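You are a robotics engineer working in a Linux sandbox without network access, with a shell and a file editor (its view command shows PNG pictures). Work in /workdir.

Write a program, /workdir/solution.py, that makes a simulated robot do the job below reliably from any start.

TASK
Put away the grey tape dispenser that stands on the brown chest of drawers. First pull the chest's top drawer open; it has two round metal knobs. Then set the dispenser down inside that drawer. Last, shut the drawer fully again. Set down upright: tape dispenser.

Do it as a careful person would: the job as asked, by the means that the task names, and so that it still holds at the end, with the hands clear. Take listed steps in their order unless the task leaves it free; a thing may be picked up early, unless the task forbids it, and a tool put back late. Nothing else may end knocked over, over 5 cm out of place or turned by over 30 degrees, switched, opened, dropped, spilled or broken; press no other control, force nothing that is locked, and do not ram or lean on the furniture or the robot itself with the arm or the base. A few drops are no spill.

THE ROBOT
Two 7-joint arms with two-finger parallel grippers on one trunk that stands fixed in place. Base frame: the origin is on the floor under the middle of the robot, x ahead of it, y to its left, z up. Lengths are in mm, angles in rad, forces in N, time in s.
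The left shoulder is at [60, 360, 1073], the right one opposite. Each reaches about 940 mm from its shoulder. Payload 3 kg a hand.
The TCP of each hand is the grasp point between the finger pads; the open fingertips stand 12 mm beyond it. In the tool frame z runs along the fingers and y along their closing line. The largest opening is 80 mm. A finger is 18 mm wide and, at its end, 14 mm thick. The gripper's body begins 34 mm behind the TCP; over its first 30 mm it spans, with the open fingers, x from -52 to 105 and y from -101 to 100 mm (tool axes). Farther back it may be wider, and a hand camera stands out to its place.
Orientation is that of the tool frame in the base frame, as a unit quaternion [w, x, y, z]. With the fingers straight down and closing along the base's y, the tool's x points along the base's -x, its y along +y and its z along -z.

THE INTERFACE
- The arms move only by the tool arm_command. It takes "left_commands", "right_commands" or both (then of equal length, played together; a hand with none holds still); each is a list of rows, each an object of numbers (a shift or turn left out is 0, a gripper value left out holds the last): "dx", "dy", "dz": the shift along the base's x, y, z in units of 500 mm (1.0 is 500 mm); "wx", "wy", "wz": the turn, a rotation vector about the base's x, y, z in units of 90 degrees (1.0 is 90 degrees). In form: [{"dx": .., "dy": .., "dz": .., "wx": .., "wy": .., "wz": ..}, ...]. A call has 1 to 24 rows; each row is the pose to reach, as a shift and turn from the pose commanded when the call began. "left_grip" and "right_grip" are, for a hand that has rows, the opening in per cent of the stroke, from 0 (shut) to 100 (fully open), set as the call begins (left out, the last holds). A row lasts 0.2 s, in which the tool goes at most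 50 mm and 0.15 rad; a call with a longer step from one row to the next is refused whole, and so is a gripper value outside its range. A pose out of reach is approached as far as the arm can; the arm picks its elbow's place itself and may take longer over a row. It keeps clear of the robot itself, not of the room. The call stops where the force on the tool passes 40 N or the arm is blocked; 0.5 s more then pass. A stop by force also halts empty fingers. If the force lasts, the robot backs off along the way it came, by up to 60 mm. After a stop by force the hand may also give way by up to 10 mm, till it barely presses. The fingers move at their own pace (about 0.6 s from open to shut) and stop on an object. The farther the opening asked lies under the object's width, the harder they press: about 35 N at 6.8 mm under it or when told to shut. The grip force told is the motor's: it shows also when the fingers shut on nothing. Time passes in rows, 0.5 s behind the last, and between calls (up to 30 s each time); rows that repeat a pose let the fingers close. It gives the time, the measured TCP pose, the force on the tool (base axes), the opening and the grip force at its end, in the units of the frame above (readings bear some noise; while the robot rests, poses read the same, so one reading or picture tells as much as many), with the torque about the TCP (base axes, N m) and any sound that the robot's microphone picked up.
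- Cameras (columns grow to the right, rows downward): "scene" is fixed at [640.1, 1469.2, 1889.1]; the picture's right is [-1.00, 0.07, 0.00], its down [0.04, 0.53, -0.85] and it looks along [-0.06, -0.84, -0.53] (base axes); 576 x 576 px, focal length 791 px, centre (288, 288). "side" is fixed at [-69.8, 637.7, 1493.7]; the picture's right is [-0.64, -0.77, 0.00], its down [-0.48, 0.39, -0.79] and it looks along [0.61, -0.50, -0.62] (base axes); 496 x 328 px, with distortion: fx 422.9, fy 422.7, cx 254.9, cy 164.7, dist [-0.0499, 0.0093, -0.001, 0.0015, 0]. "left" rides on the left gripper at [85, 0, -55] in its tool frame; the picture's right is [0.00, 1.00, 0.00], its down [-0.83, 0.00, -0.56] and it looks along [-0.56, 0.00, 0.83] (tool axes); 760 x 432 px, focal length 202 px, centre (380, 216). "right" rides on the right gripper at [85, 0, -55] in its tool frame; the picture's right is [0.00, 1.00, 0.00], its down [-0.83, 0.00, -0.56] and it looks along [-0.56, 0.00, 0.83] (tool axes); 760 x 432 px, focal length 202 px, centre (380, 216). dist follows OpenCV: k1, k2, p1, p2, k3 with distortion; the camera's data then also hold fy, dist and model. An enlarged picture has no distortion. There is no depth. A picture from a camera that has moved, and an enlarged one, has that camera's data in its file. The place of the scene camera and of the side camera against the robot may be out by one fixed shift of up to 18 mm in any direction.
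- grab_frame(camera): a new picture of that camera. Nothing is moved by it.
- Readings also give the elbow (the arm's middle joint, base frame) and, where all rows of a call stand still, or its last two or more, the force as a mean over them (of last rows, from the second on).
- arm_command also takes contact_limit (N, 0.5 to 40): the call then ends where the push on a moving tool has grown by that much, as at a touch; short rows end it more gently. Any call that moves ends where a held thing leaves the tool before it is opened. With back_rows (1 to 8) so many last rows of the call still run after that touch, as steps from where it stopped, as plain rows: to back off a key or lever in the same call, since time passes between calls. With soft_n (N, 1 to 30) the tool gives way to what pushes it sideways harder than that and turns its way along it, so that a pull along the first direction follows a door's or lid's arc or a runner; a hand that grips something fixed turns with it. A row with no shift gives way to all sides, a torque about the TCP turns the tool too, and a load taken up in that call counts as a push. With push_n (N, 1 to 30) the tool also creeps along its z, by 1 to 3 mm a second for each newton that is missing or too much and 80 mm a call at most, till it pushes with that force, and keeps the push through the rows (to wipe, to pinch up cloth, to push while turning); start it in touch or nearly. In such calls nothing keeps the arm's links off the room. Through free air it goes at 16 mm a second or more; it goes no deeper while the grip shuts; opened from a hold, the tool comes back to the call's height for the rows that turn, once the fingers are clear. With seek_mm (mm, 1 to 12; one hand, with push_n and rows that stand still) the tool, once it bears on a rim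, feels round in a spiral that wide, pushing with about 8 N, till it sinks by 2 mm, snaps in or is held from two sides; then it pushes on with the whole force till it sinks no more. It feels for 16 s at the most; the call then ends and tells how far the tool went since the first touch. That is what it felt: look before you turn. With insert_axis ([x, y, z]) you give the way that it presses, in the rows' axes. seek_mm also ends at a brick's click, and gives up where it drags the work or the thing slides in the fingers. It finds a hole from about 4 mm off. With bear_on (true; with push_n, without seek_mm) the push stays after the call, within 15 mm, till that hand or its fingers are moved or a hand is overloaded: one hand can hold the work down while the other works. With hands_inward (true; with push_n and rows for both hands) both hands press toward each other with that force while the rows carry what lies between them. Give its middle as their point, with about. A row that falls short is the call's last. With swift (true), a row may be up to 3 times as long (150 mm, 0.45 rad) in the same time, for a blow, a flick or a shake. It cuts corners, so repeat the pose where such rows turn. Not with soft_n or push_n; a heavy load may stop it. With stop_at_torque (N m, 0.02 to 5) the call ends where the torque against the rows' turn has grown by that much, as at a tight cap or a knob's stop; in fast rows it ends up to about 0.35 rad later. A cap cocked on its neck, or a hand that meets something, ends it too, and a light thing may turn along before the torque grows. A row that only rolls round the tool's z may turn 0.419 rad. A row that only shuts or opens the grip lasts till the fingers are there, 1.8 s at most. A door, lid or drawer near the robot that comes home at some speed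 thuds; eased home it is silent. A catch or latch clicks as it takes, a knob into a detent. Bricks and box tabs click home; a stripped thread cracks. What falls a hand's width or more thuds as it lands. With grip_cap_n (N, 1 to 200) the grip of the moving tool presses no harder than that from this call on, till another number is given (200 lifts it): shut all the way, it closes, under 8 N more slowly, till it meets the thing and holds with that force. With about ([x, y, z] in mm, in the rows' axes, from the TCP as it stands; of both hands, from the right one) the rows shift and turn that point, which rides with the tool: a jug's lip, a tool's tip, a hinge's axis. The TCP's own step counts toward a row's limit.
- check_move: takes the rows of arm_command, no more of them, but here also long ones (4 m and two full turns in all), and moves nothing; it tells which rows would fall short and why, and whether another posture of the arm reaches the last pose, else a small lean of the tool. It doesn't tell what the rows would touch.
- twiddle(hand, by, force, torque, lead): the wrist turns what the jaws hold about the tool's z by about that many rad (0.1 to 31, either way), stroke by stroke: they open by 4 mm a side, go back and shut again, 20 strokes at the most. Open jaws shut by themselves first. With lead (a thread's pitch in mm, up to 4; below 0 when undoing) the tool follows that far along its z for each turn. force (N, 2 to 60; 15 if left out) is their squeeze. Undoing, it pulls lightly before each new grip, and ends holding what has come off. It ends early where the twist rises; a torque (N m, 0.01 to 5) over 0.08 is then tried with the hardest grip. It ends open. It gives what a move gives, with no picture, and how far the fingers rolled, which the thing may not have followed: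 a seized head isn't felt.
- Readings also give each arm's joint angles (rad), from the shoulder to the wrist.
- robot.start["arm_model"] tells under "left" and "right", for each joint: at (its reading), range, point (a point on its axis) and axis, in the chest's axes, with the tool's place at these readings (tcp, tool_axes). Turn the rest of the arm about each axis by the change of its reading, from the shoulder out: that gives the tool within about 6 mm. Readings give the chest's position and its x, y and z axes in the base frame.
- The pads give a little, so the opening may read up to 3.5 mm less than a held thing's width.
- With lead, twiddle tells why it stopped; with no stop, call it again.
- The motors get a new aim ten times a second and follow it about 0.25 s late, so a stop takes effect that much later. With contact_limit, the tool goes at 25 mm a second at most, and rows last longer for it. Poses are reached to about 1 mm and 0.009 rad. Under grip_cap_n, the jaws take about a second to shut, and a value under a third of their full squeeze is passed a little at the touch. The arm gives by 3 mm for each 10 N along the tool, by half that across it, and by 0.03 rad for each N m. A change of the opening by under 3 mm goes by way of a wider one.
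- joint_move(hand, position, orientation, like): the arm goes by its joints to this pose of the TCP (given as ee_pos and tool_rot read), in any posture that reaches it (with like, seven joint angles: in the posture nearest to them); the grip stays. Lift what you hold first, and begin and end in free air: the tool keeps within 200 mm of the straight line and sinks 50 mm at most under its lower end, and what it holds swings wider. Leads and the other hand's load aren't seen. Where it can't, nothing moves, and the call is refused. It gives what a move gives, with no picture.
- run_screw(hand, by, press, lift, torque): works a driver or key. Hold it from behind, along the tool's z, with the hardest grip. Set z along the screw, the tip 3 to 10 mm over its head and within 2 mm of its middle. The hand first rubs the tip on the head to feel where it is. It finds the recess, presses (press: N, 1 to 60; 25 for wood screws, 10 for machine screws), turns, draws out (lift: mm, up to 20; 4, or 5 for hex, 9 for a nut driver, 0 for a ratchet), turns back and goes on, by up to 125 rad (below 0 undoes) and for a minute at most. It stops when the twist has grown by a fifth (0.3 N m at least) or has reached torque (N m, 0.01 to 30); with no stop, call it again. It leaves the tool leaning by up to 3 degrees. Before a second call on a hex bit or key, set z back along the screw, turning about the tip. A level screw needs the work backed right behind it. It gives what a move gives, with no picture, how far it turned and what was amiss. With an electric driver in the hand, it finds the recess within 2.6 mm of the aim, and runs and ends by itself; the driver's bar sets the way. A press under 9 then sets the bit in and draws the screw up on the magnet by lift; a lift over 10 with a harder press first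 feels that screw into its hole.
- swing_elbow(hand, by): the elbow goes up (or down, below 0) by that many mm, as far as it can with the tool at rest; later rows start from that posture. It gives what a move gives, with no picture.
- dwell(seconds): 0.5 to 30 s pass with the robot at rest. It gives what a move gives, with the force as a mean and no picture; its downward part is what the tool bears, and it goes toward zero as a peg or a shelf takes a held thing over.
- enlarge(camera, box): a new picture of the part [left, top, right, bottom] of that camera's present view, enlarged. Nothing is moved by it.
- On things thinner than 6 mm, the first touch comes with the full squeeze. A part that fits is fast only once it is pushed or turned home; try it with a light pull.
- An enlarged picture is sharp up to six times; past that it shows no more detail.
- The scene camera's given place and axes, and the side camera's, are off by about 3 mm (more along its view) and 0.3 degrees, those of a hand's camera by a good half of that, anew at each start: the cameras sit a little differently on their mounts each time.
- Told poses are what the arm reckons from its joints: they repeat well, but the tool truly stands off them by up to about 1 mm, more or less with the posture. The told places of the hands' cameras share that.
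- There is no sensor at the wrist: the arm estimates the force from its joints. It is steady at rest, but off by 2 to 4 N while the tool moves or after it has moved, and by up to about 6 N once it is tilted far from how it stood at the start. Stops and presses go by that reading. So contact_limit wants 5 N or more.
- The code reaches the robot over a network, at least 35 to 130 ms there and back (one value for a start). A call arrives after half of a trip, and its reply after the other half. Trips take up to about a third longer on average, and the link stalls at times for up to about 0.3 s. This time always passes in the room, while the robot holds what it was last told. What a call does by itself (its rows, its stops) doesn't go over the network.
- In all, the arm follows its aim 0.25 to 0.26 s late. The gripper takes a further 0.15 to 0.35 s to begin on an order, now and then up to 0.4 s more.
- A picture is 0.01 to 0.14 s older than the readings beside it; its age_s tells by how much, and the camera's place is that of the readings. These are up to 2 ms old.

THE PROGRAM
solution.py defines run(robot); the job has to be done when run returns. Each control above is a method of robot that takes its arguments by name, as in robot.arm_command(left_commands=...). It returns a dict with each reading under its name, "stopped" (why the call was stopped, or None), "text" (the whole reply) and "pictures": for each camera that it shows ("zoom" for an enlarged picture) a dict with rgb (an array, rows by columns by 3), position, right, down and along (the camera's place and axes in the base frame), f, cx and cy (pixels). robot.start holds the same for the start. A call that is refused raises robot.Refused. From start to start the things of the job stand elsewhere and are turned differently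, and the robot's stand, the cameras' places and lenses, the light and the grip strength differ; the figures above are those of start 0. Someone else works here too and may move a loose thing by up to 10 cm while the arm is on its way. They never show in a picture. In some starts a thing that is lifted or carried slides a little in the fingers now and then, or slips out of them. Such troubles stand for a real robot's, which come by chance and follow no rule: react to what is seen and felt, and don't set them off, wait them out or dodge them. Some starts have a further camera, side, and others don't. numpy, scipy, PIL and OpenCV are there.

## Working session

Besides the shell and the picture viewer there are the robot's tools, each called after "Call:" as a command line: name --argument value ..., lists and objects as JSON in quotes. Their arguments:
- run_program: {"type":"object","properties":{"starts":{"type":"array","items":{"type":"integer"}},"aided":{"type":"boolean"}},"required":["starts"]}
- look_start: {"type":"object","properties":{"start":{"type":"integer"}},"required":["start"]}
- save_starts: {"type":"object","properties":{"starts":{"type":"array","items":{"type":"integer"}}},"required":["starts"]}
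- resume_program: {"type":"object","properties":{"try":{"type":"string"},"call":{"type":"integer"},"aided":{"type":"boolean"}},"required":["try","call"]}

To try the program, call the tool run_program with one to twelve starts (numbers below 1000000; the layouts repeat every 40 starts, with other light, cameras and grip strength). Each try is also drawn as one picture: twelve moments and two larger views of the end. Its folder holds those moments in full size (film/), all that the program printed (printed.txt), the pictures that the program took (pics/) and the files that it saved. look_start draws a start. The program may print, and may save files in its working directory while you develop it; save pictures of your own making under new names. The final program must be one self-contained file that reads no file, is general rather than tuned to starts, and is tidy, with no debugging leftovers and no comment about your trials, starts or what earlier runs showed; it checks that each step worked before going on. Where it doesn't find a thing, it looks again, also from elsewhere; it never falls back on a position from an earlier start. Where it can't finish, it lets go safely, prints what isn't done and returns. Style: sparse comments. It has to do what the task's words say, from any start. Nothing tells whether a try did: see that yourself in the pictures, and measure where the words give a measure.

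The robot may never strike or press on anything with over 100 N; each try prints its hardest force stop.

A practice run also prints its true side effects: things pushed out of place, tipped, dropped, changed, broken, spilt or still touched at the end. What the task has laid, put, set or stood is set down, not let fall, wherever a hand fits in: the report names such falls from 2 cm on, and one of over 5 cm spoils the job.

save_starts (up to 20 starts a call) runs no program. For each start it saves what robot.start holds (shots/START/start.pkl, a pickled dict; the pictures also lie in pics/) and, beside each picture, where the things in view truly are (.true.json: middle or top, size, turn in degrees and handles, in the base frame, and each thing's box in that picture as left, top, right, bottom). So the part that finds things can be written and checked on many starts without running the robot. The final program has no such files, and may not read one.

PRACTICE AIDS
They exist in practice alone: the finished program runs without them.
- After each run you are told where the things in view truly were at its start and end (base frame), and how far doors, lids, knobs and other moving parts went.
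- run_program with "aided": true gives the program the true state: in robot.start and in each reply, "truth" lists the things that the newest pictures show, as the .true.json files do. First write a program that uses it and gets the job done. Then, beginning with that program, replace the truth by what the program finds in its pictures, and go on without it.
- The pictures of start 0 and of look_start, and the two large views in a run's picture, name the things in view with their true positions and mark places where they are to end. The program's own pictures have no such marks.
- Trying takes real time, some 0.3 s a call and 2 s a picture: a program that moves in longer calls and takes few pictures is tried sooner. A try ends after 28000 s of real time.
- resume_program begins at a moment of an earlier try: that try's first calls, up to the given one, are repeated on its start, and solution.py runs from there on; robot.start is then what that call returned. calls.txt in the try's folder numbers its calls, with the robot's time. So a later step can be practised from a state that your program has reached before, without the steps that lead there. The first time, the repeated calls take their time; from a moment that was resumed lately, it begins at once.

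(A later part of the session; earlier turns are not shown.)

```bash
cd /workdir && ls && wc -l src/* && cat src/a_model.py src/b_vision.py
```

```text
build.sh
col1.py
common.py
kin0.py
lib0.py
mont.py
pics
runs
shots
solution.py
src
start0
study1.py
study2.py
study3.py
summ.py
t1.py
t2.py
t3.py
t4.py
t5.py
t6.py
t7.py
t8.py
t9.py
tv.py
  176 src/a_model.py
  169 src/b2_vision.py
  130 src/b_vision.py
  241 src/c_plan.py
  284 src/d_job.py
   52 src/z_dev.py
 1052 total
"""Put the tape dispenser away in the chest's top drawer and shut the drawer again."""
import copy
import itertools
from typing import NamedTuple

import cv2
import numpy as np
from scipy import ndimage, optimize
from scipy.spatial.transform import Rotation

UP = np.array([0.0, 0.0, 1.0])
HANDS = ("left", "right")

# The chest, in its own frame: x into it from the knobs' rims, y to the left, z from the floor.
TOP_Z, TOP_FRONT, TOP_BACK, TOP_HALF = 880.0, 13.0, 459.0, 398.0
KNOB_Y, KNOB_Z, KNOB_RADIUS, KNOB_DEPTH = 201.0, 769.0, 17.3, 6.5
FACE_X, FRONT_TOP, BEVEL = 23.0, 855.0, 4.0
INSIDE_X, INSIDE_BACK, INSIDE_HALF, FLOOR_Z = 58.0, 405.0, 335.0, 715.0
PULLS, TALLEST, HOVER_Z = (300.0, 280.0, 260.0, 240.0), 110.0, 1060.0

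# The dispenser, in its own frame: x from the cutter to the roll, z up from its foot.
HALF_LENGTH, HALF_WIDTH = 75.0, 29.0
WALL = np.array([(-75, 0), (75, 0), (75, 18), (69, 30), (55, 39), (33, 50), (0, 36), (-36, 30),
                 (-50, 36), (-60, 54), (-75, 54)], float)
ROLL_AT, ROLL_RADIUS, TAPE_HALF, CUTTER = np.array([26.5, 39.0]), 32.5, 9.5, np.array([-66.0, 56.0])

# The walls behind and beside it and the shelf, as boxes in the same frame.
SURROUNDINGS = (((440, -3000, 0), (900, 3000, 3000)), ((-3000, -1500, 0), (900, -1070, 3000)),
                ((-1500, -1500, 0), (-470, -650, 3000)))

PAD, GIVE = 3.0, 0.4
BEAM = ((-220, -510, 680), (156, 510, 740))
IDLE_HAND = np.array([(0, 0, -60, 125), (0, 0, -190, 70)], float)
CAMERA_AT, CAMERA_ALONG = np.array([85.0, 0.0, -55.0]), np.array([-0.56, 0.0, 0.83])


class Failure(Exception):
    pass


def unit(v):
    return v / np.linalg.norm(v, axis=-1, keepdims=True)


def turn(axis, degrees):
    return Rotation.from_rotvec(np.radians(degrees) * np.asarray(axis, float)).as_matrix()


def rotvec(matrix):
    return Rotation.from_matrix(matrix).as_rotvec()


class Pose:
    def __init__(self, p, R):
        self.p, self.R = np.array(p, float), np.array(R, float)

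    def __matmul__(self, other):
        return Pose(self.p + self.R @ other.p, self.R @ other.R)

    def __add__(self, shift):
        return Pose(self.p + shift, self.R)

    def inverse(self):
        return Pose(-self.R.T @ self.p, self.R.T)

    def place(self, points):
        return np.asarray(points, float) @ self.R.T + self.p

    def local(self, points):
        return (np.asarray(points, float) - self.p) @ self.R

    def back(self, mm):
        return self + -mm * self.R[:, 2]

    def toward(self, other, part):
        R = Rotation.from_rotvec(part * rotvec(other.R @ self.R.T)).as_matrix() @ self.R
        return Pose(self.p + part * (other.p - self.p), R)

    def gap(self, other):
        return np.linalg.norm([other.p - self.p, rotvec(other.R @ self.R.T)], axis=1)

    @property
    def heading(self):
        return np.degrees(np.arctan2(self.R[1, 0], self.R[0, 0]))


def leaning(degrees, camera_ahead=False):
    """Tool axes with the fingers pointing down and so far toward +x, closing along y."""
    return turn([0, 1, 0], 180 - degrees) @ turn(UP, 180 * camera_ahead)


def hand_spheres(opening):
    spheres = [(0, y, z, r) for y in np.linspace(-82, 82, 9) for z, r in ((-54, 21), (-92, 28))]
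    spheres += [(-50, y, z, 5) for y in (-14, 14) for z in (-50, -80)]
    spheres += [(94, 0, -67, 20), (60, 0, -85, 12), (0, 60, -130, 34), (0, -60, -130, 34)]
    spheres += [(0, 0, z, 46) for z in (-140, -175, -210, -250)]
    spheres += [(0, s * (opening / 2 + y), z, r) for s in (-1, 1) for y, z, r in ((6, 3, 10), (15, -22, 12))]
    return np.array(spheres, float)


class Arm:
    """Kinematics of one arm, for many postures at once."""

    def __init__(self, start, hand):
        model, origin = start["arm_model"][hand], np.array(start["chest position"])
        self.side = 1 if hand == "left" else -1
        self.at = np.array(model["at"])
        self.low, self.high = np.array(model["range"]).T
        self.point, self.axis = np.array(model["point"]) + origin, unit(np.array(model["axis"]))
        self.cross = [np.cross(np.eye(3), a) for a in self.axis]
        self.tcp = np.array(model["tcp"]) + origin
        self.tool = Rotation.from_matrix(np.array(model["tool_axes"]).T).as_matrix()
        self.shoulder = self.point[0]

    def forward(self, q):
        R, t, points, axes = np.tile(np.eye(3), (len(q), 1, 1)), np.zeros((len(q), 3)), [], []
        for j, K in enumerate(self.cross):
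            points.append(R @ self.point[j] + t)
            axes.append(R @ self.axis[j])
            d = (q[:, j] - self.at[j])[:, None, None]
            R = R @ (np.eye(3) + np.sin(d) * K + (1 - np.cos(d)) * (K @ K))
            t = points[-1] - R @ self.point[j]
        return R @ self.tcp + t, R @ self.tool, np.stack(points, 1), np.stack(axes, 1)

    def solve(self, q, p, R, rounds):
        for left in range(rounds, -1, -1):
            p0, R0, points, axes = self.forward(q)
            error = np.hstack([(p - p0) / 300, rotvec(R @ R0.transpose(0, 2, 1))])
            size = np.linalg.norm(error, axis=1)
            if not left:
                return q, size
            J = np.concatenate([np.cross(axes, p0[:, None] - points) / 300, axes], 2)
            error *= np.minimum(1, 0.4 / (size + 1e-9))[:, None]
            step = J @ np.linalg.solve(J.transpose(0, 2, 1) @ J + 1e-3 * np.eye(6), error[..., None])
            q = np.clip(q + step[..., 0], self.low, self.high)

    def postures(self, poses, swings=(0.0,)):
        """Postures that reach the poses, and for each the index of its pose."""
        seeds = np.array([(-0.7 * s, 0.4, s, 1.7, roll, 1.0, spin) for s in swings
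                          for roll in (-1.6, 0, 1.6) for spin in (-2.4, -0.8, 0.8)])
        index = np.repeat(np.arange(len(poses)), len(seeds))
        p, R = np.array([t.p for t in poses])[index], np.array([t.R for t in poses])[index]
        q, reach = np.tile(seeds, (len(poses), 1)), p - 207 * R[:, :, 2] - self.shoulder
        q[:, 0] -= self.side * np.arctan2(reach[:, 1], reach[:, 0])
        q, error = self.solve(q, p, R, 25)
        good = (error < 3e-3) & (self.slack(q) > 0)
        q, index = q[good], index[good]
        _, first = np.unique(np.column_stack([index, np.round(q / 0.3)]), axis=0, return_index=True)
        return q[first], index[first]

    def slack(self, q):
        """Room, in rad, to the joints' ends, a stretched elbow and a straight wrist."""
        ends = np.minimum(q - self.low, self.high - q).min(1) - 0.08
        return np.minimum.reduce([ends, (q[:, 3] - 0.72) * 0.7, np.abs(q[:, 5]) - 0.2])

    def spheres(self, q, tool_spheres):
        """Centres and radii of the tool's spheres, then of the wrist's, forearm's and elbow's."""
        p, R, points, axes = self.forward(q)
        wrist, elbow, inward = points[:, 5], points[:, 3], -self.side * axes[:, 5]
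        forearm = axes[:, 4] * np.sum(axes[:, 4] * (elbow - wrist), 1, keepdims=True)
        links = [(wrist - 15 * inward, 55), (wrist + 75 * inward, 52), (wrist + 0.3 * forearm + 65 * inward, 45),
                 (wrist + 0.55 * forearm, 62), (wrist + 0.8 * forearm, 62), (elbow + 45 * axes[:, 3], 68),
                 (elbow - 45 * axes[:, 3], 68), (points[:, 2] + 0.35 * (points[:, 1] - points[:, 2]), 68)]
        tool = p[:, None] + tool_spheres[:, :3] @ R.transpose(0, 2, 1)
        centres = np.concatenate([tool, np.stack([c for c, _ in links], 1)], 1)
        return centres, np.append(tool_spheres[:, 3], [r for _, r in links])


def box_distance(points, low, high):
    d = np.maximum(np.array(low) - points, points - np.array(high))
    return np.linalg.norm(np.maximum(d, 0), axis=-1) + np.minimum(d.max(-1), 0)


def post_distance(points, x, y, radius, top):
    side, over = np.hypot(points[..., 0] - x, points[..., 1] - y) - radius, points[..., 2] - top
    return np.hypot(np.maximum(side, 0), np.maximum(over, 0)) + np.minimum(np.maximum(side, over), 0)


def corners(low, high):
    return np.array(list(itertools.product(*zip(low, high))), float)


def fill(image, pixels, value):
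    outline = cv2.convexHull(np.clip(pixels * 16, -1e6, 1e6).astype(np.int32))
    cv2.fillConvexPoly(image, outline, value, shift=4)


def ramp(values, low, high):
    return np.clip((values - low) / (high - low), 0, 1)


def grid(*axes):
    return np.stack(np.meshgrid(*axes, indexing="ij"), -1)


class View:
    """A hand camera's picture, with the hand's own parts marked as unseen."""

    def __init__(self, picture, tool, opening):
        self.origin = np.array(picture["position"], float)
        self.axes = np.array([picture[k] for k in ("right", "down", "along")], float)
        self.f, self.centre = picture["f"], np.array([picture["cx"], picture["cy"]]) - 0.5
        self.log = np.log(cv2.GaussianBlur(picture["rgb"].astype("f4"), (0, 0), max(0.8, self.f / 500)) + 6)
        self.red = self.log[..., 0] - self.log[..., 1]
        self.yellow = self.log[..., 1] - self.log[..., 2] - 0.6 * self.red
        self.seen = np.ones(self.red.shape, "f4")
        parts = [corners((-35, -105, -75), (19, 105, -34))]
        for side in (-1, 1):
            inner = side * (opening / 2 - 2)
            tip, knuckle, root = (corners((-x, inner + side * y0, z0), (x, inner + side * y1, z1))
                                  for x, y0, y1, z0, z1 in ((11, 0, 18, -8, 14), (12, 0, 18, -8, -6), (13, 7, 33, -35, -24)))
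            parts += [tip, np.vstack([knuckle, root])]
        for part in parts:
            fill(self.seen, self.project(tool.place(part)), 0)

    def classify(self, red, yellow):
        """Rates each pixel as wood and as tape, given the colour of the chest's top."""
        self.tape = self.seen * ramp(self.yellow - yellow, 0.10, 0.20) * ramp(self.red - red, -0.32, -0.27)
        self.wood = self.seen * ramp(self.red - red, -0.14, -0.07) * (1 - self.tape)

    def project(self, points):
        inside = (points - self.origin) @ self.axes.T
        return self.centre + self.f * inside[..., :2] / np.maximum(inside[..., 2:], 1e-3)

    def sample(self, image, points):
        """The image's values at these points of the room; 0 outside the picture."""
        pixels = np.clip(self.project(points), -9, 9999).astype("f4")
        values = cv2.remap(image, pixels.reshape(-1, pixels.shape[-2], 2), None, cv2.INTER_LINEAR)
        return values.reshape(pixels.shape[:-1] + image.shape[2:])

    def sees(self, points):
        return self.sample(self.seen, points) > 0.99


def contrast(steps):
    square = np.sum(steps ** 2, -1)
    return square / (square + 0.2 ** 2)


def rough_chest(views):
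    """The place where a rectangle of the top's size is best outlined, its front toward the robot."""
    cell, centre, span = 6.0, np.array([650.0, 0.0, TOP_Z]), 165
    line = np.arange(-span, span + 1) * cell
    points = centre + grid(line, line, [0])[:, :, 0]
    field = np.zeros(points.shape[:2] + (2,), "f4")
    for view in views:
        flat = cv2.GaussianBlur(view.sample(view.log, points), (0, 0), 1.0)
        dx, dy = np.gradient(3 * flat, axis=(0, 1))
        doubled = np.dstack([np.sum(dx * dx - dy * dy, -1), np.sum(2 * dx * dy, -1)])
        weight = ndimage.binary_erosion(view.sees(points), iterations=3)
        field += doubled * (weight / (np.sum(dx * dx + dy * dy, -1) + 0.2 ** 2))[..., None]
    deep, wide = round((TOP_BACK - TOP_FRONT) / cell / 2), round(TOP_HALF / cell)
    best = (-np.inf, None)
    for heading in np.arange(-90, 90, 1.5):
        twice = np.radians(2 * heading)
        across = np.float32(field @ [np.cos(twice), np.sin(twice)])
        across = cv2.warpAffine(across, cv2.getRotationMatrix2D((span, span), -heading, 1), across.shape)
        long_sides, ends = cv2.blur(across, (2 * wide, 1)), -cv2.blur(across, (1, 2 * deep))
        score = sum(np.sqrt(np.maximum(np.roll(edge, sign * reach, axis), 0)) for sign in (-1, 1)
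                    for edge, reach, axis in ((long_sides, deep, 0), (ends, wide, 1)))
        at = np.unravel_index(score.argmax(), score.shape)
        if score[at] > best[0]:
            R = turn(UP, heading)
            middle = centre + R @ [line[at[0]], line[at[1]], -TOP_Z]
            R = R if middle @ R[:, 0] > 0 else R @ turn(UP, 180)
            best = (score[at], Pose(middle - R[:, 0] * (TOP_FRONT + TOP_BACK) / 2, R))
    return best[1]


def edge_support(views, chest, reach):
    """For each side of the top, how plainly the pictures show an edge along it."""
    rim = np.array([(TOP_FRONT, -TOP_HALF), (TOP_BACK, -TOP_HALF), (TOP_BACK, TOP_HALF), (TOP_FRONT, TOP_HALF)])
    rim, along = np.column_stack([rim, [TOP_Z] * 4]), np.linspace(0.03, 0.97, 60)[:, None]
    sides = np.roll(rim, -1, 0) - rim
    outward = unit(np.cross(sides, UP)) @ chest.R.T
    points = chest.place(rim[:, None] + along * sides[:, None])
    total, count = np.zeros(4), np.full(4, 20.0)
    for view in views:
        facing = np.sum((view.origin - points[:, 0]) * outward, 1) > 0
        outline = points - (facing * BEVEL)[:, None, None] * UP
        sight = outline - view.origin
        step = unit(np.cross(sight, (sides @ chest.R.T)[:, None])) * (sight @ view.axes[2])[..., None] * reach / view.f
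        seen = view.sees(outline + 2 * step) & view.sees(outline - 2 * step)
        total += np.sum(seen * contrast(view.sample(view.log, outline + step) - view.sample(view.log, outline - step)), 1)
        count += seen.sum(1)
    return total / count


def nudged(pose, x):
    return pose @ Pose([x[0], x[1], 0], turn(UP, x[2]))


def climb(score, steps):
    """The offsets, searched for in steps of about this size, at which the score is highest."""
    simplex = np.vstack([np.zeros(len(steps)), np.eye(len(steps))])
    found = optimize.minimize(lambda x: -score(x * steps), simplex[0], method="Nelder-Mead",
                              options=dict(initial_simplex=simplex, xatol=0.03, fatol=np.inf))
    return found.x * steps


def find_chest(views):
    chest = rough_chest(views)
    for reach in (3, 1.5):
        chest = nudged(chest, climb(lambda x: edge_support(views, nudged(chest, x), reach).sum(),
                                    reach * np.array([1, 1, 0.15])))
    return chest, edge_support(views, chest, 2)
```

```bash
cd /workdir && cat src/b2_vision.py src/c_plan.py
```

```text
def ring(count):
    angles = np.linspace(0, 2 * np.pi, count, endpoint=False)
    return np.column_stack([np.cos(angles), np.sin(angles)])


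def spot_knob(view, guess, inward, within):
    """The point beside the guess on whose line of sight a knob's head lies, or None."""
    if not view.sees(guess[None])[0]:
        return None
    sight = unit(guess - view.origin)
    along = unit(inward - sight * (inward @ sight))
    across = np.cross(sight, along)
    short = np.hypot(KNOB_RADIUS * (inward @ sight), KNOB_DEPTH * (inward @ along))
    outline = ring(40) @ np.array([KNOB_RADIUS * across, short * along])
    normal = unit(ring(40) @ np.array([short * across, KNOB_RADIUS * along]))
    step = 1.5 * normal * max(1, np.linalg.norm(guess - view.origin) / view.f)
    line = np.arange(-within, within + 0.1, 0.75)
    places = guess + grid(line, line).reshape(-1, 2) @ np.array([across, along])
    inner, outer = (view.sample(view.log, places[:, None] + outline + s * step) for s in (-1, 1))
    seen = view.sees(places[:, None] + outline + step)
    greyer = np.clip((outer - inner) @ [1, -0.5, -0.5] / 0.1, -1, 1)
    score = np.mean(seen * (contrast(outer - inner) + greyer), 1) / 2
    return places[score.argmax()] if score.max() > 0.5 else None


def meet(sightings, guess, trust):
    """The point nearest to the lines of sight, drawn toward the guess axis by axis."""
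    matrix = guess.R @ np.diag(trust) @ guess.R.T
    vector = matrix @ guess.p
    for origin, point in sightings:
        sight = unit(point - origin)
        across = (np.eye(3) - np.outer(sight, sight)) * 150 / np.linalg.norm(point - origin)
        matrix, vector = matrix + across, vector + across @ point
    return np.linalg.solve(matrix, vector)


def top_points(cell, inset):
    return grid(np.arange(TOP_FRONT + inset, TOP_BACK - inset, cell),
                np.arange(inset - TOP_HALF, TOP_HALF - inset, cell), [TOP_Z])[:, :, 0]


def wood_colour(views, chest):
    points = chest.place(top_points(10, 10))
    samples = np.vstack([view.sample(np.dstack([view.red, view.yellow]), points)[view.sees(points)] for view in views])
    return np.percentile(samples, 60, axis=0) if len(samples) > 300 else None


def prism(outline, low, high):
    return np.array([(x, y, z) for x, z in outline for y in (low, high)], float)


SIDES = [np.vstack([WALL[(WALL[:, 0] >= a) & (WALL[:, 0] <= b)], [(a, 0), (b, 0)]])
         for a, b in ((-75, -50), (-50, -36), (-36, 0), (0, 75))]
BODY = [prism(side, -HALF_WIDTH, HALF_WIDTH) for side in SIDES]
TAPE = [prism(ROLL_AT + ROLL_RADIUS * ring(14), -TAPE_HALF, TAPE_HALF),
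        prism([CUTTER, ROLL_AT + (-5, ROLL_RADIUS)], -TAPE_HALF, TAPE_HALF)]
NEAR = {s: [prism(side, 21 * s, HALF_WIDTH * s) for side in SIDES] + [prism(ROLL_AT + 16 * ring(8), 10 * s, 21 * s)]
        for s in (-1, 1)}


class Sighting:
    """The part of a picture round a place, for comparing with drawings of the dispenser."""

    def __init__(self, view, place):
        self.view = view
        pixels = view.project(place + corners((-120, -120, -50), (120, 120, 40)))
        self.corner = np.clip(pixels.min(0), 0, None).astype(int)
        end = np.clip(pixels.max(0), self.corner + 1, 9999).astype(int)
        wood, self.tape, self.seen = (a[self.corner[1]:end[1], self.corner[0]:end[0]] for a in (view.wood, view.tape, view.seen))
        self.pixel_area = ((place - view.origin) @ view.axes[2] / view.f) ** 2
        other = self.seen - wood - self.tape
        self.gain = (0.4 * (other - wood) - self.tape, 2 * self.tape - wood)

    def drawing(self, pose):
        image = np.zeros(self.tape.shape, np.uint8)
        side = pose.local(self.view.origin)[1]
        near = NEAR[np.sign(side)] if abs(side) > 21 else []
        for parts, label in ((BODY, 1), (TAPE, 2), (near, 1)):
            for part in parts if image.size else ():
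                fill(image, self.view.project(pose.place(part)) - self.corner, label)
        return image

    def score(self, pose):
        image = self.drawing(pose)
        return self.pixel_area * (self.gain[0][image == 1].sum() + self.gain[1][image == 2].sum())

    def overlap(self, pose):
        drawn = (self.drawing(pose) == 2) * self.seen
        return self.pixel_area * np.array([np.minimum(drawn, self.tape).sum(), np.maximum(drawn, self.tape).sum()])


def fit_dispenser(views, poses):
    """The best upright pose near one of the given ones, and the share of tape that it explains."""
    sightings = [Sighting(view, poses[0].p + 50 * UP) for view in views]

    def score(pose):
        return sum(s.score(pose) for s in sightings)

    def refined(pose, size):
        return nudged(pose, climb(lambda x: score(nudged(pose, x)), size * np.array([1.0, 0.7, 1.0])))

    best = max((refined(pose, 10) for pose in sorted(poses, key=score)[-3:]), key=score)
    best = max([refined(best @ Pose([6, 0, 0], turn(UP, 180)), 8), refined(best, 3)], key=score)
    both, either = sum(s.overlap(best) for s in sightings)
    return best, both / max(either, 500)


def find_dispenser(views, chest, level, low, high):
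    """The dispenser standing at this level within a part of the chest's plan."""
    points = chest.place(grid(np.arange(low[0], high[0], 4), np.arange(low[1], high[1], 4), [level + 60])[:, :, 0])
    votes = sum(np.sqrt(cv2.GaussianBlur(view.sample(view.tape, points), (0, 0), 6)) for view in views)
    middle = points[np.unravel_index(votes.argmax(), votes.shape)] - 60 * UP
    return fit_dispenser(views, [Pose(middle, turn(UP, a)) @ Pose([-10, 0, 0], np.eye(3)) for a in range(0, 360, 15)])


class Things:
    """The room that other things take on the top: all that no picture shows to be empty."""
    CELL = 6.0

    def __init__(self, views, chest, dispenser):
        plan = top_points(self.CELL, 8)
        self.cells = plan[:, :, None] + np.arange(24, TALLEST, self.CELL)[:, None] * UP
        self.corner, points = self.cells[0, 0, 0], chest.place(self.cells)
        empty, hidden = np.zeros(points.shape[:3], bool), np.zeros(points.shape[:3])
        for view in views:
            eye = chest.local(view.origin)
            behind = eye + (self.cells - eye) * (eye[2] - TOP_Z) / (eye[2] - self.cells[..., 2:])
            told = view.sees(points) & (box_distance(behind[..., :2], (TOP_FRONT, -TOP_HALF), (TOP_BACK, TOP_HALF)) < -6)
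            bare = view.sample(ndimage.grey_opening(view.wood, 3), points) > 0.6
            empty |= told & bare
            hidden += told & ~bare
        own = box_distance(dispenser.local(points), (-HALF_LENGTH, -HALF_WIDTH, 0), (HALF_LENGTH, HALF_WIDTH, 200)) < 7
        solid = ndimage.binary_opening(~empty & ~own & (hidden >= min(2, len(views))), np.ones((2, 2, 2)))
        labels, _ = ndimage.label(solid)
        self.solid = solid & np.isin(labels, labels[:, :, 0])
        padded = np.pad(self.solid, 10)
        self.field = (ndimage.distance_transform_edt(~padded) - 0.5) * self.CELL if solid.any() else padded + 99.0

    def distance(self, points):
        at = np.round((points - self.corner) / self.CELL).astype(int) + 10
        return self.field[tuple(np.moveaxis(np.clip(at, 0, np.array(self.field.shape) - 1), -1, 0))]


class Clutter:
    """What lies on the open drawer's floor, as a cost for standing the dispenser somewhere."""
    CELL = 3.0

    def __init__(self, views, chest, pull):
        low, high = (INSIDE_X - pull, -INSIDE_HALF), (TOP_FRONT, INSIDE_HALF)
        cells = grid(np.arange(low[0], high[0] + 30, self.CELL), np.arange(low[1], high[1], self.CELL), [FLOOR_Z + 3])[:, :, 0]
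        self.chest, self.corner, points = chest, cells[0, 0], chest.place(cells)
        marks, looks = np.zeros(cells.shape[:2]), np.zeros(cells.shape[:2])
        for view in views:
            eye = chest.local(view.origin)
            rim = eye + (cells - eye) * (eye[2] - TOP_Z) / (eye[2] - FLOOR_Z)
            told = view.sees(points) & (box_distance(rim[..., :2], low, high) < -4) & (box_distance(cells[..., :2], low, (999, high[1])) < -6)
            flat = view.sample(view.log, points)
            edges = np.linalg.norm(np.dstack([ndimage.morphological_gradient(flat[..., c], 3) for c in range(3)]), axis=-1)
            marks, looks = marks + told * (edges > 0.25), looks + told
        self.marked = ndimage.binary_opening(marks > 0.4 * looks, np.ones((2, 2)))
        self.field = ndimage.distance_transform_edt(np.pad(~self.marked, (0, 1), constant_values=True)) * self.CELL

    def __call__(self, spot):
        foot = self.chest.local(spot.place(grid(np.linspace(-75, 75, 16), np.linspace(-29, 29, 7), [0])))
        at = np.clip((foot - self.corner)[..., :2] / self.CELL, 0, np.array(self.marked.shape) - 1).astype(int)
        gaps = self.field[at[..., 0], at[..., 1]]
        return 3 * ramp(-gaps.min(), -30, -5) + 20 * ramp(np.sum(gaps < 4), 0, 3)


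OPEN_HAND = hand_spheres(80)
DISPENSER = np.array([(x, y, 36, 18) for x in np.linspace(-61, 61, 6) for y in (-15, 15)], float)
SWINGS = (-1.2, -0.6, 0.0, 0.6, 1.2)


class Grip(NamedTuple):
    """The tool's lean along the dispenser, the pads' place on its sides, and the tool's lean across it."""
    lean: float
    x: float
    z: float
    flipped: bool = False
    roll: float = 0.0

    @property
    def pose(self):
        R = turn([1, 0, 0], self.roll) @ leaning(self.lean, self.flipped)
        return Pose([self.x, 0, self.z + abs(self.roll) / 4], R).back(PAD)


def both_ways(table, rolls=(0,)):
    return [Grip(*row, flipped, roll) for row in table for flipped in (False, True) for roll in rolls]


# Near its middle it can be carried; by an end it can only be slid.
CARRY_GRIPS = both_ways([(0, 10, 38), (15, 8, 36), (-15, 16, 40), (25, 10, 39), (-30, 22, 39.5), (-40, 24, 39)])
ENDS = [(lean, -65, 35) for lean in (0, 20, 40, 58)] + [(lean, 53, 29) for lean in (-22, -32, -45, -60)]
SLIDE_GRIPS = (CARRY_GRIPS + both_ways(ENDS), both_ways(ENDS, (-22, -15, -8, 8, 15, 22)))


def raised(pose, z, shift=0):
    return Pose(np.append(pose.p[:2], z) + shift, pose.R)


def parked(arm):
    return Pose([330, 490 * arm.side, 1250], leaning(0))


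class Planner:
    """Finds postures and routes that keep clear of the room and the robot."""

    def __init__(self, arms, chest):
        self.arms, self.chest, self.pull, self.things = arms, chest, 0.0, None
        self.rest = {hand: arm.solve(arm.at[None], parked(arm).p[None], leaning(0)[None], 30)[0]
                     for hand, arm in arms.items()}

    def room(self, points, things):
        at, front = self.chest.local(points), FACE_X - self.pull
        boxes = [((TOP_FRONT, -TOP_HALF, FRONT_TOP), (TOP_BACK, TOP_HALF, TOP_Z if things else TOP_Z + TALLEST)),
                 ((FACE_X, -TOP_HALF, 0), (TOP_BACK, TOP_HALF, FRONT_TOP)),
                 ((front, -TOP_HALF, 660), (INSIDE_X - self.pull, TOP_HALF, FRONT_TOP)),
                 ((front, -TOP_HALF, 660), (FACE_X, TOP_HALF, FLOOR_Z)),
                 ((front, -TOP_HALF, 660), (FACE_X, -INSIDE_HALF, FRONT_TOP)),
                 ((front, INSIDE_HALF, 660), (FACE_X, TOP_HALF, FRONT_TOP)), *SURROUNDINGS]
        distances = [box_distance(at, *box) for box in boxes]
        return np.minimum.reduce(distances + ([things.distance(at)] if things else []))

    def clearance(self, hand, q, spheres, things=None):
        arm, other = self.arms[hand], next(name for name in HANDS if name != hand)
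        centres, radii = arm.spheres(q, spheres)
        radii[len(spheres):] += 15
        own, far = (np.minimum(post_distance(centres, *self.arms[name].shoulder[:2], 95, 1100),
                               np.linalg.norm(centres - self.arms[name].shoulder, axis=-1) - 140) for name in (hand, other))
        own[:, -5:] = np.inf
        idle, sizes = self.arms[other].spheres(self.rest[other], IDLE_HAND)
        idle = (np.linalg.norm(centres[:, :, None] - idle[0], axis=-1) - sizes).min(2) - 25
        return (np.minimum.reduce([self.room(centres, things), box_distance(centres, *BEAM) - 8, own, far, idle]) - radii).min(1)

    def trace(self, hand, q, routes, spheres, things=None):
        """Follows each route from its posture as the arm would; gives the last postures and a cost."""
        arm, q = self.arms[hand], q.copy()
        room, slack = self.clearance(hand, q, spheres, things), arm.slack(q)
        for leg in zip(*routes):
            live = np.flatnonzero((room > 3) & (slack > 0))
            if not len(live):
                break
            p, R = arm.forward(q[live])[:2]
            shift = np.array([leg[i].p for i in live]) - p
            spin = rotvec(np.array([leg[i].R for i in live]) @ R.transpose(0, 2, 1))
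            count = int(max(np.linalg.norm(shift, axis=1).max() / 30, np.linalg.norm(spin, axis=1).max() / 0.2)) + 1
            for part in np.arange(1, count + 1) / count:
                q[live], error = arm.solve(q[live], p + part * shift, Rotation.from_rotvec(part * spin).as_matrix() @ R, 3)
                room[live] = np.minimum(room[live], self.clearance(hand, q[live], spheres, things))
                slack[live] = np.minimum(slack[live], np.where(error < 4e-3, arm.slack(q[live]), -1))
        elbow = arm.forward(q)[2][:, 3, 2]
        cost = 2 * ramp(-room, -18, -3) + 2 * ramp(-slack, -0.35, 0) + ramp(-elbow, -1350, -1100)
        return q, np.where((room > 3) & (slack > 0), cost, np.inf)

    def reach(self, hand, routes, spheres, things=None, swings=SWINGS):
        """Postures at the routes' first poses that get to their ends: those, the last ones, route and cost."""
        q, index = self.arms[hand].postures([route[0] for route in routes], swings)
        if not len(q):
            return q, q, index, np.zeros(0)
        last, cost = self.trace(hand, q, [routes[i] for i in index], spheres, things)
        good = np.isfinite(cost)
        return q[good], last[good], index[good], cost[good]

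    def travel_cost(self, start, goal):
        return 0.15 * np.abs(goal - start) @ [1, 1, 1, 1, 0.7, 0.7, 0.5]

    def ways(self, hand, start, goal):
        """Clear ways through the joints' space, each as its postures, the shortest first."""
        arm, random = self.arms[hand], np.random.default_rng(0)
        middle = (start + goal) / 2
        vias = np.vstack([middle, self.rest[hand], middle + random.normal(size=(200, 7)) * np.linspace(0.1, 0.7, 200)[:, None]])
        vias, parts = np.clip(vias, arm.low + 0.1, arm.high - 0.1), np.linspace(0, 1, 13)[1:, None]
        need = min(40, self.clearance(hand, np.array([start, goal]), OPEN_HAND).min() - 3)
        for via in sorted(vias, key=lambda v: np.linalg.norm(v - start) + np.linalg.norm(v - goal)):
            if self.clearance(hand, np.vstack([start + parts * (via - start), via + parts * (goal - via)]), OPEN_HAND).min() > need:
                yield [goal] if np.allclose(via, middle) else [via, goal]

    def knob(self, side, pull):
        return self.chest @ Pose([-pull, side * KNOB_Y, KNOB_Z], np.eye(3))

    def knob_route(self, knob, tilt, roll):
        """Poses on the knob, beside it, above the drawer's front and high over it."""
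        rolled = knob @ Pose([0, 0, 0], turn([1, 0, 0], roll))
        on = rolled @ Pose([0, 0, 0], leaning(tilt, camera_ahead=tilt > 60)).back(PAD)
        beside, out = on + rolled.R @ [-15, 0, 50], -self.chest.local(knob.p)[0]
        return [on, beside, raised(beside, 910), raised(beside, HOVER_Z, (out / 3 - 30) * knob.R[:, 0])]

    def knob_options(self):
        """Ways to pull the drawer out far enough, the best first."""
        holds = list(itertools.product((1, -1), (37, 45, 55, 63, 72), range(-60, 61, 15)))
        options = []
        for hand in HANDS:
            shut = [self.knob_route(self.knob(side, 0), *rest) for side, *rest in holds]
            q, hover, index, cost = self.reach(hand, shut, OPEN_HAND)
            for pull in PULLS if len(q) else ():
                out = [self.knob_route(self.knob(side, pull), *rest) for side, *rest in holds]
                pulled, pulling = self.trace(hand, q, [out[i][:1] for i in index], hand_spheres(35))
                opened = copy.copy(self)
                opened.pull = pull
                leaving = opened.trace(hand, pulled, [out[i][1:] for i in index], OPEN_HAND)[1]
                total = cost + pulling + leaving + self.travel_cost(self.rest[hand], hover) + (PULLS[0] - pull) / 12
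                options += [(total[k] + abs(holds[i][2]) / 60, hand, hover[k], pull, *holds[i])
                            for k, i in enumerate(index) if np.isfinite(total[k])]
        return sorted(options, key=lambda option: option[0])

    def view_options(self, eye, target, postures):
        """Postures that put a hand's camera near the eye's place, facing the target."""
        options = []
        for hand, arm in self.arms.items():
            poses, moved = [], []
            for nearer, swing, offset in itertools.product((0, 70, 140, 220, 320), (0, -30, 30), (18, 32)):
                at = eye + nearer * unit((arm.shoulder - eye) * [1, 1, 0])
                sight = target - at
                heading = np.degrees(np.arctan2(sight[1], sight[0]))
                R = turn(UP, heading + swing) @ leaning(np.degrees(np.arctan2(np.hypot(*sight[:2]), -sight[2])) - offset)
                poses.append(Pose(at - R @ CAMERA_AT, R))
                moved.append(nearer / 50 + abs(swing) / 60 + (32 - offset) / 20)
            q, _, index, cost = self.reach(hand, [[pose] for pose in poses], OPEN_HAND, swings=(0.0,))
            cost += self.travel_cost(postures[hand], q) + np.array(moved)[index] + self.switch_cost(hand, postures)
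            options += [(c, hand, posture) for c, posture in zip(cost, q)]
        return sorted(options, key=lambda option: option[0])

    def switch_cost(self, hand, postures):
        return sum(2.0 * (np.abs(q - self.rest[name]).max() > 0.3) for name, q in postures.items() if name != hand)

    def grip_route(self, hand, dispenser, grip):
        """Poses on the dispenser, just off it and high over it."""
        on = dispenser @ grip.pose
        near = on.back(45) + 10 * UP
        return [on, near, raised(near, HOVER_Z, 50 * unit((self.arms[hand].shoulder - on.p) * [1, 1, 0]))]

    def grip_options(self, dispensers, grips, swings=SWINGS):
        """Ways to take hold of the dispenser at any of these places, the best first."""
        choices = list(itertools.product(range(len(dispensers)), grips))
        awkward = np.array([abs(grip.lean) / 25 + abs(grip.roll) / 5 for _, grip in choices])
        options = []
        for hand in HANDS:
            routes = [self.grip_route(hand, dispensers[k], grip) for k, grip in choices]
            q, hover, index, cost = self.reach(hand, routes, OPEN_HAND, self.things, swings)
            cost += self.travel_cost(self.rest[hand], hover) + awkward[index]
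            options += [(cost[j], hand, hover[j], q[j], *choices[i]) for j, i in enumerate(index)]
        return sorted(options, key=lambda option: option[0])

    def holding(self, grip):
        held = np.column_stack([grip.pose.local(DISPENSER[:, :3]), DISPENSER[:, 3]])
        return np.vstack([hand_spheres(2 * HALF_WIDTH), held])

    def spots(self, grip):
        """Places on the open drawer's floor that hand and dispenser can be lowered to."""
        spheres, spots = self.holding(grip), []
        for heading in range(0, 360, 15):
            at = (Pose([0, 0, FLOOR_Z], turn(UP, heading)) @ grip.pose).place(spheres[:, :3])
            x, radii = (values[at[:, 2] - spheres[:, 3] < TOP_Z - 15] for values in (at[:, 0], spheres[:, 3]))
            first, last = INSIDE_X - self.pull - (x - radii).min(), TOP_FRONT - (x + radii).max()
            places = (first + last) / 2 + np.array([0, -20, 20] if last - first > 70 else [0])
            spots += [self.chest @ Pose([x, y, FLOOR_Z], turn(UP, heading))
                      for x in places for y in range(-210, 211, 70) if last - first > 6]
        return spots

    def carry_route(self, dispenser, spot, grip, height):
        """Poses of the hand: lifted, over the spot, on it, over it again and high up."""
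        lifted, over = (raised(pose, TOP_Z + height) @ grip.pose for pose in (dispenser, spot))
        return [lifted, over, spot @ grip.pose, over, raised(over, max(HOVER_Z, over.p[2]))]

    def carry_options(self, dispenser, clutter):
        """Ways to carry the dispenser into the drawer, the best first."""
        options, tried = [], set()
        for cost, hand, hover, q, _, grip in self.grip_options([dispenser], CARRY_GRIPS):
            spots = self.spots(grip)
            if (hand, grip) in tried or not spots or (options and len(tried) >= 4):
                continue
            tried.add((hand, grip))
            cost += np.array([clutter(spot) + np.dot(dispenser.gap(spot), [1 / 300, 0.6]) for spot in spots])
            for height in (45, TALLEST + 15):
                routes = [self.carry_route(dispenser, spot, grip, height) for spot in spots]
                total = cost + self.trace(hand, np.tile(q, (len(spots), 1)), routes, self.holding(grip), self.things)[1]
                if np.isfinite(total.min()):
                    options.append((total.min() + height / 50, hand, hover, grip, spots[total.argmin()], height))
        return sorted(options, key=lambda option: option[0])

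    def slide_options(self, dispenser):
        """Ways to slide the dispenser over the top to where it can be picked up."""
        def free(pose):
            body = self.chest.local(pose.place(DISPENSER[:, :3]))
            inside = -box_distance(body[:, :2], (TOP_FRONT, -TOP_HALF), (TOP_BACK, TOP_HALF)).max()
            return min(inside - 5, self.things.distance(body).min() - 18)

        moves = itertools.product((-130, -65, 0, 65, 130), (-100, -50, 0, 50, 100), (-35, 0, 35))
        goals = [goal for goal in (nudged(dispenser, move) for move in moves if any(move)) if free(goal) > 12
                 and min(free(dispenser.toward(goal, t)) for t in (0.2, 0.4, 0.6, 0.8)) > min(8, free(dispenser) - 3)]
        if not goals:
            return []
        after = np.array([min(np.linalg.norm(goal.p - arm.shoulder) for arm in self.arms.values()) / 30 for goal in goals])
        for cost, *_, k, _ in self.grip_options(goals, CARRY_GRIPS[:8], (0.0,)):
            after[k] = min(after[k], 2 * cost)
        after += [np.dot(dispenser.gap(goal), [1 / 150, 1]) for goal in goals]
        options = []
        for grips in SLIDE_GRIPS:
            for cost, hand, hover, q, _, grip in self.grip_options([dispenser], grips)[:12]:
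                routes = [self.grip_route(hand, goal, grip._replace(roll=0)) for goal in goals]
                total = cost + after + self.trace(hand, np.tile(q, (len(goals), 1)), routes, OPEN_HAND, self.things)[1]
                if np.isfinite(total.min()):
                    options.append((total.min(), hand, hover, grip, goals[total.argmin()]))
            if options:
                break
        return sorted(options, key=lambda option: option[0])
```

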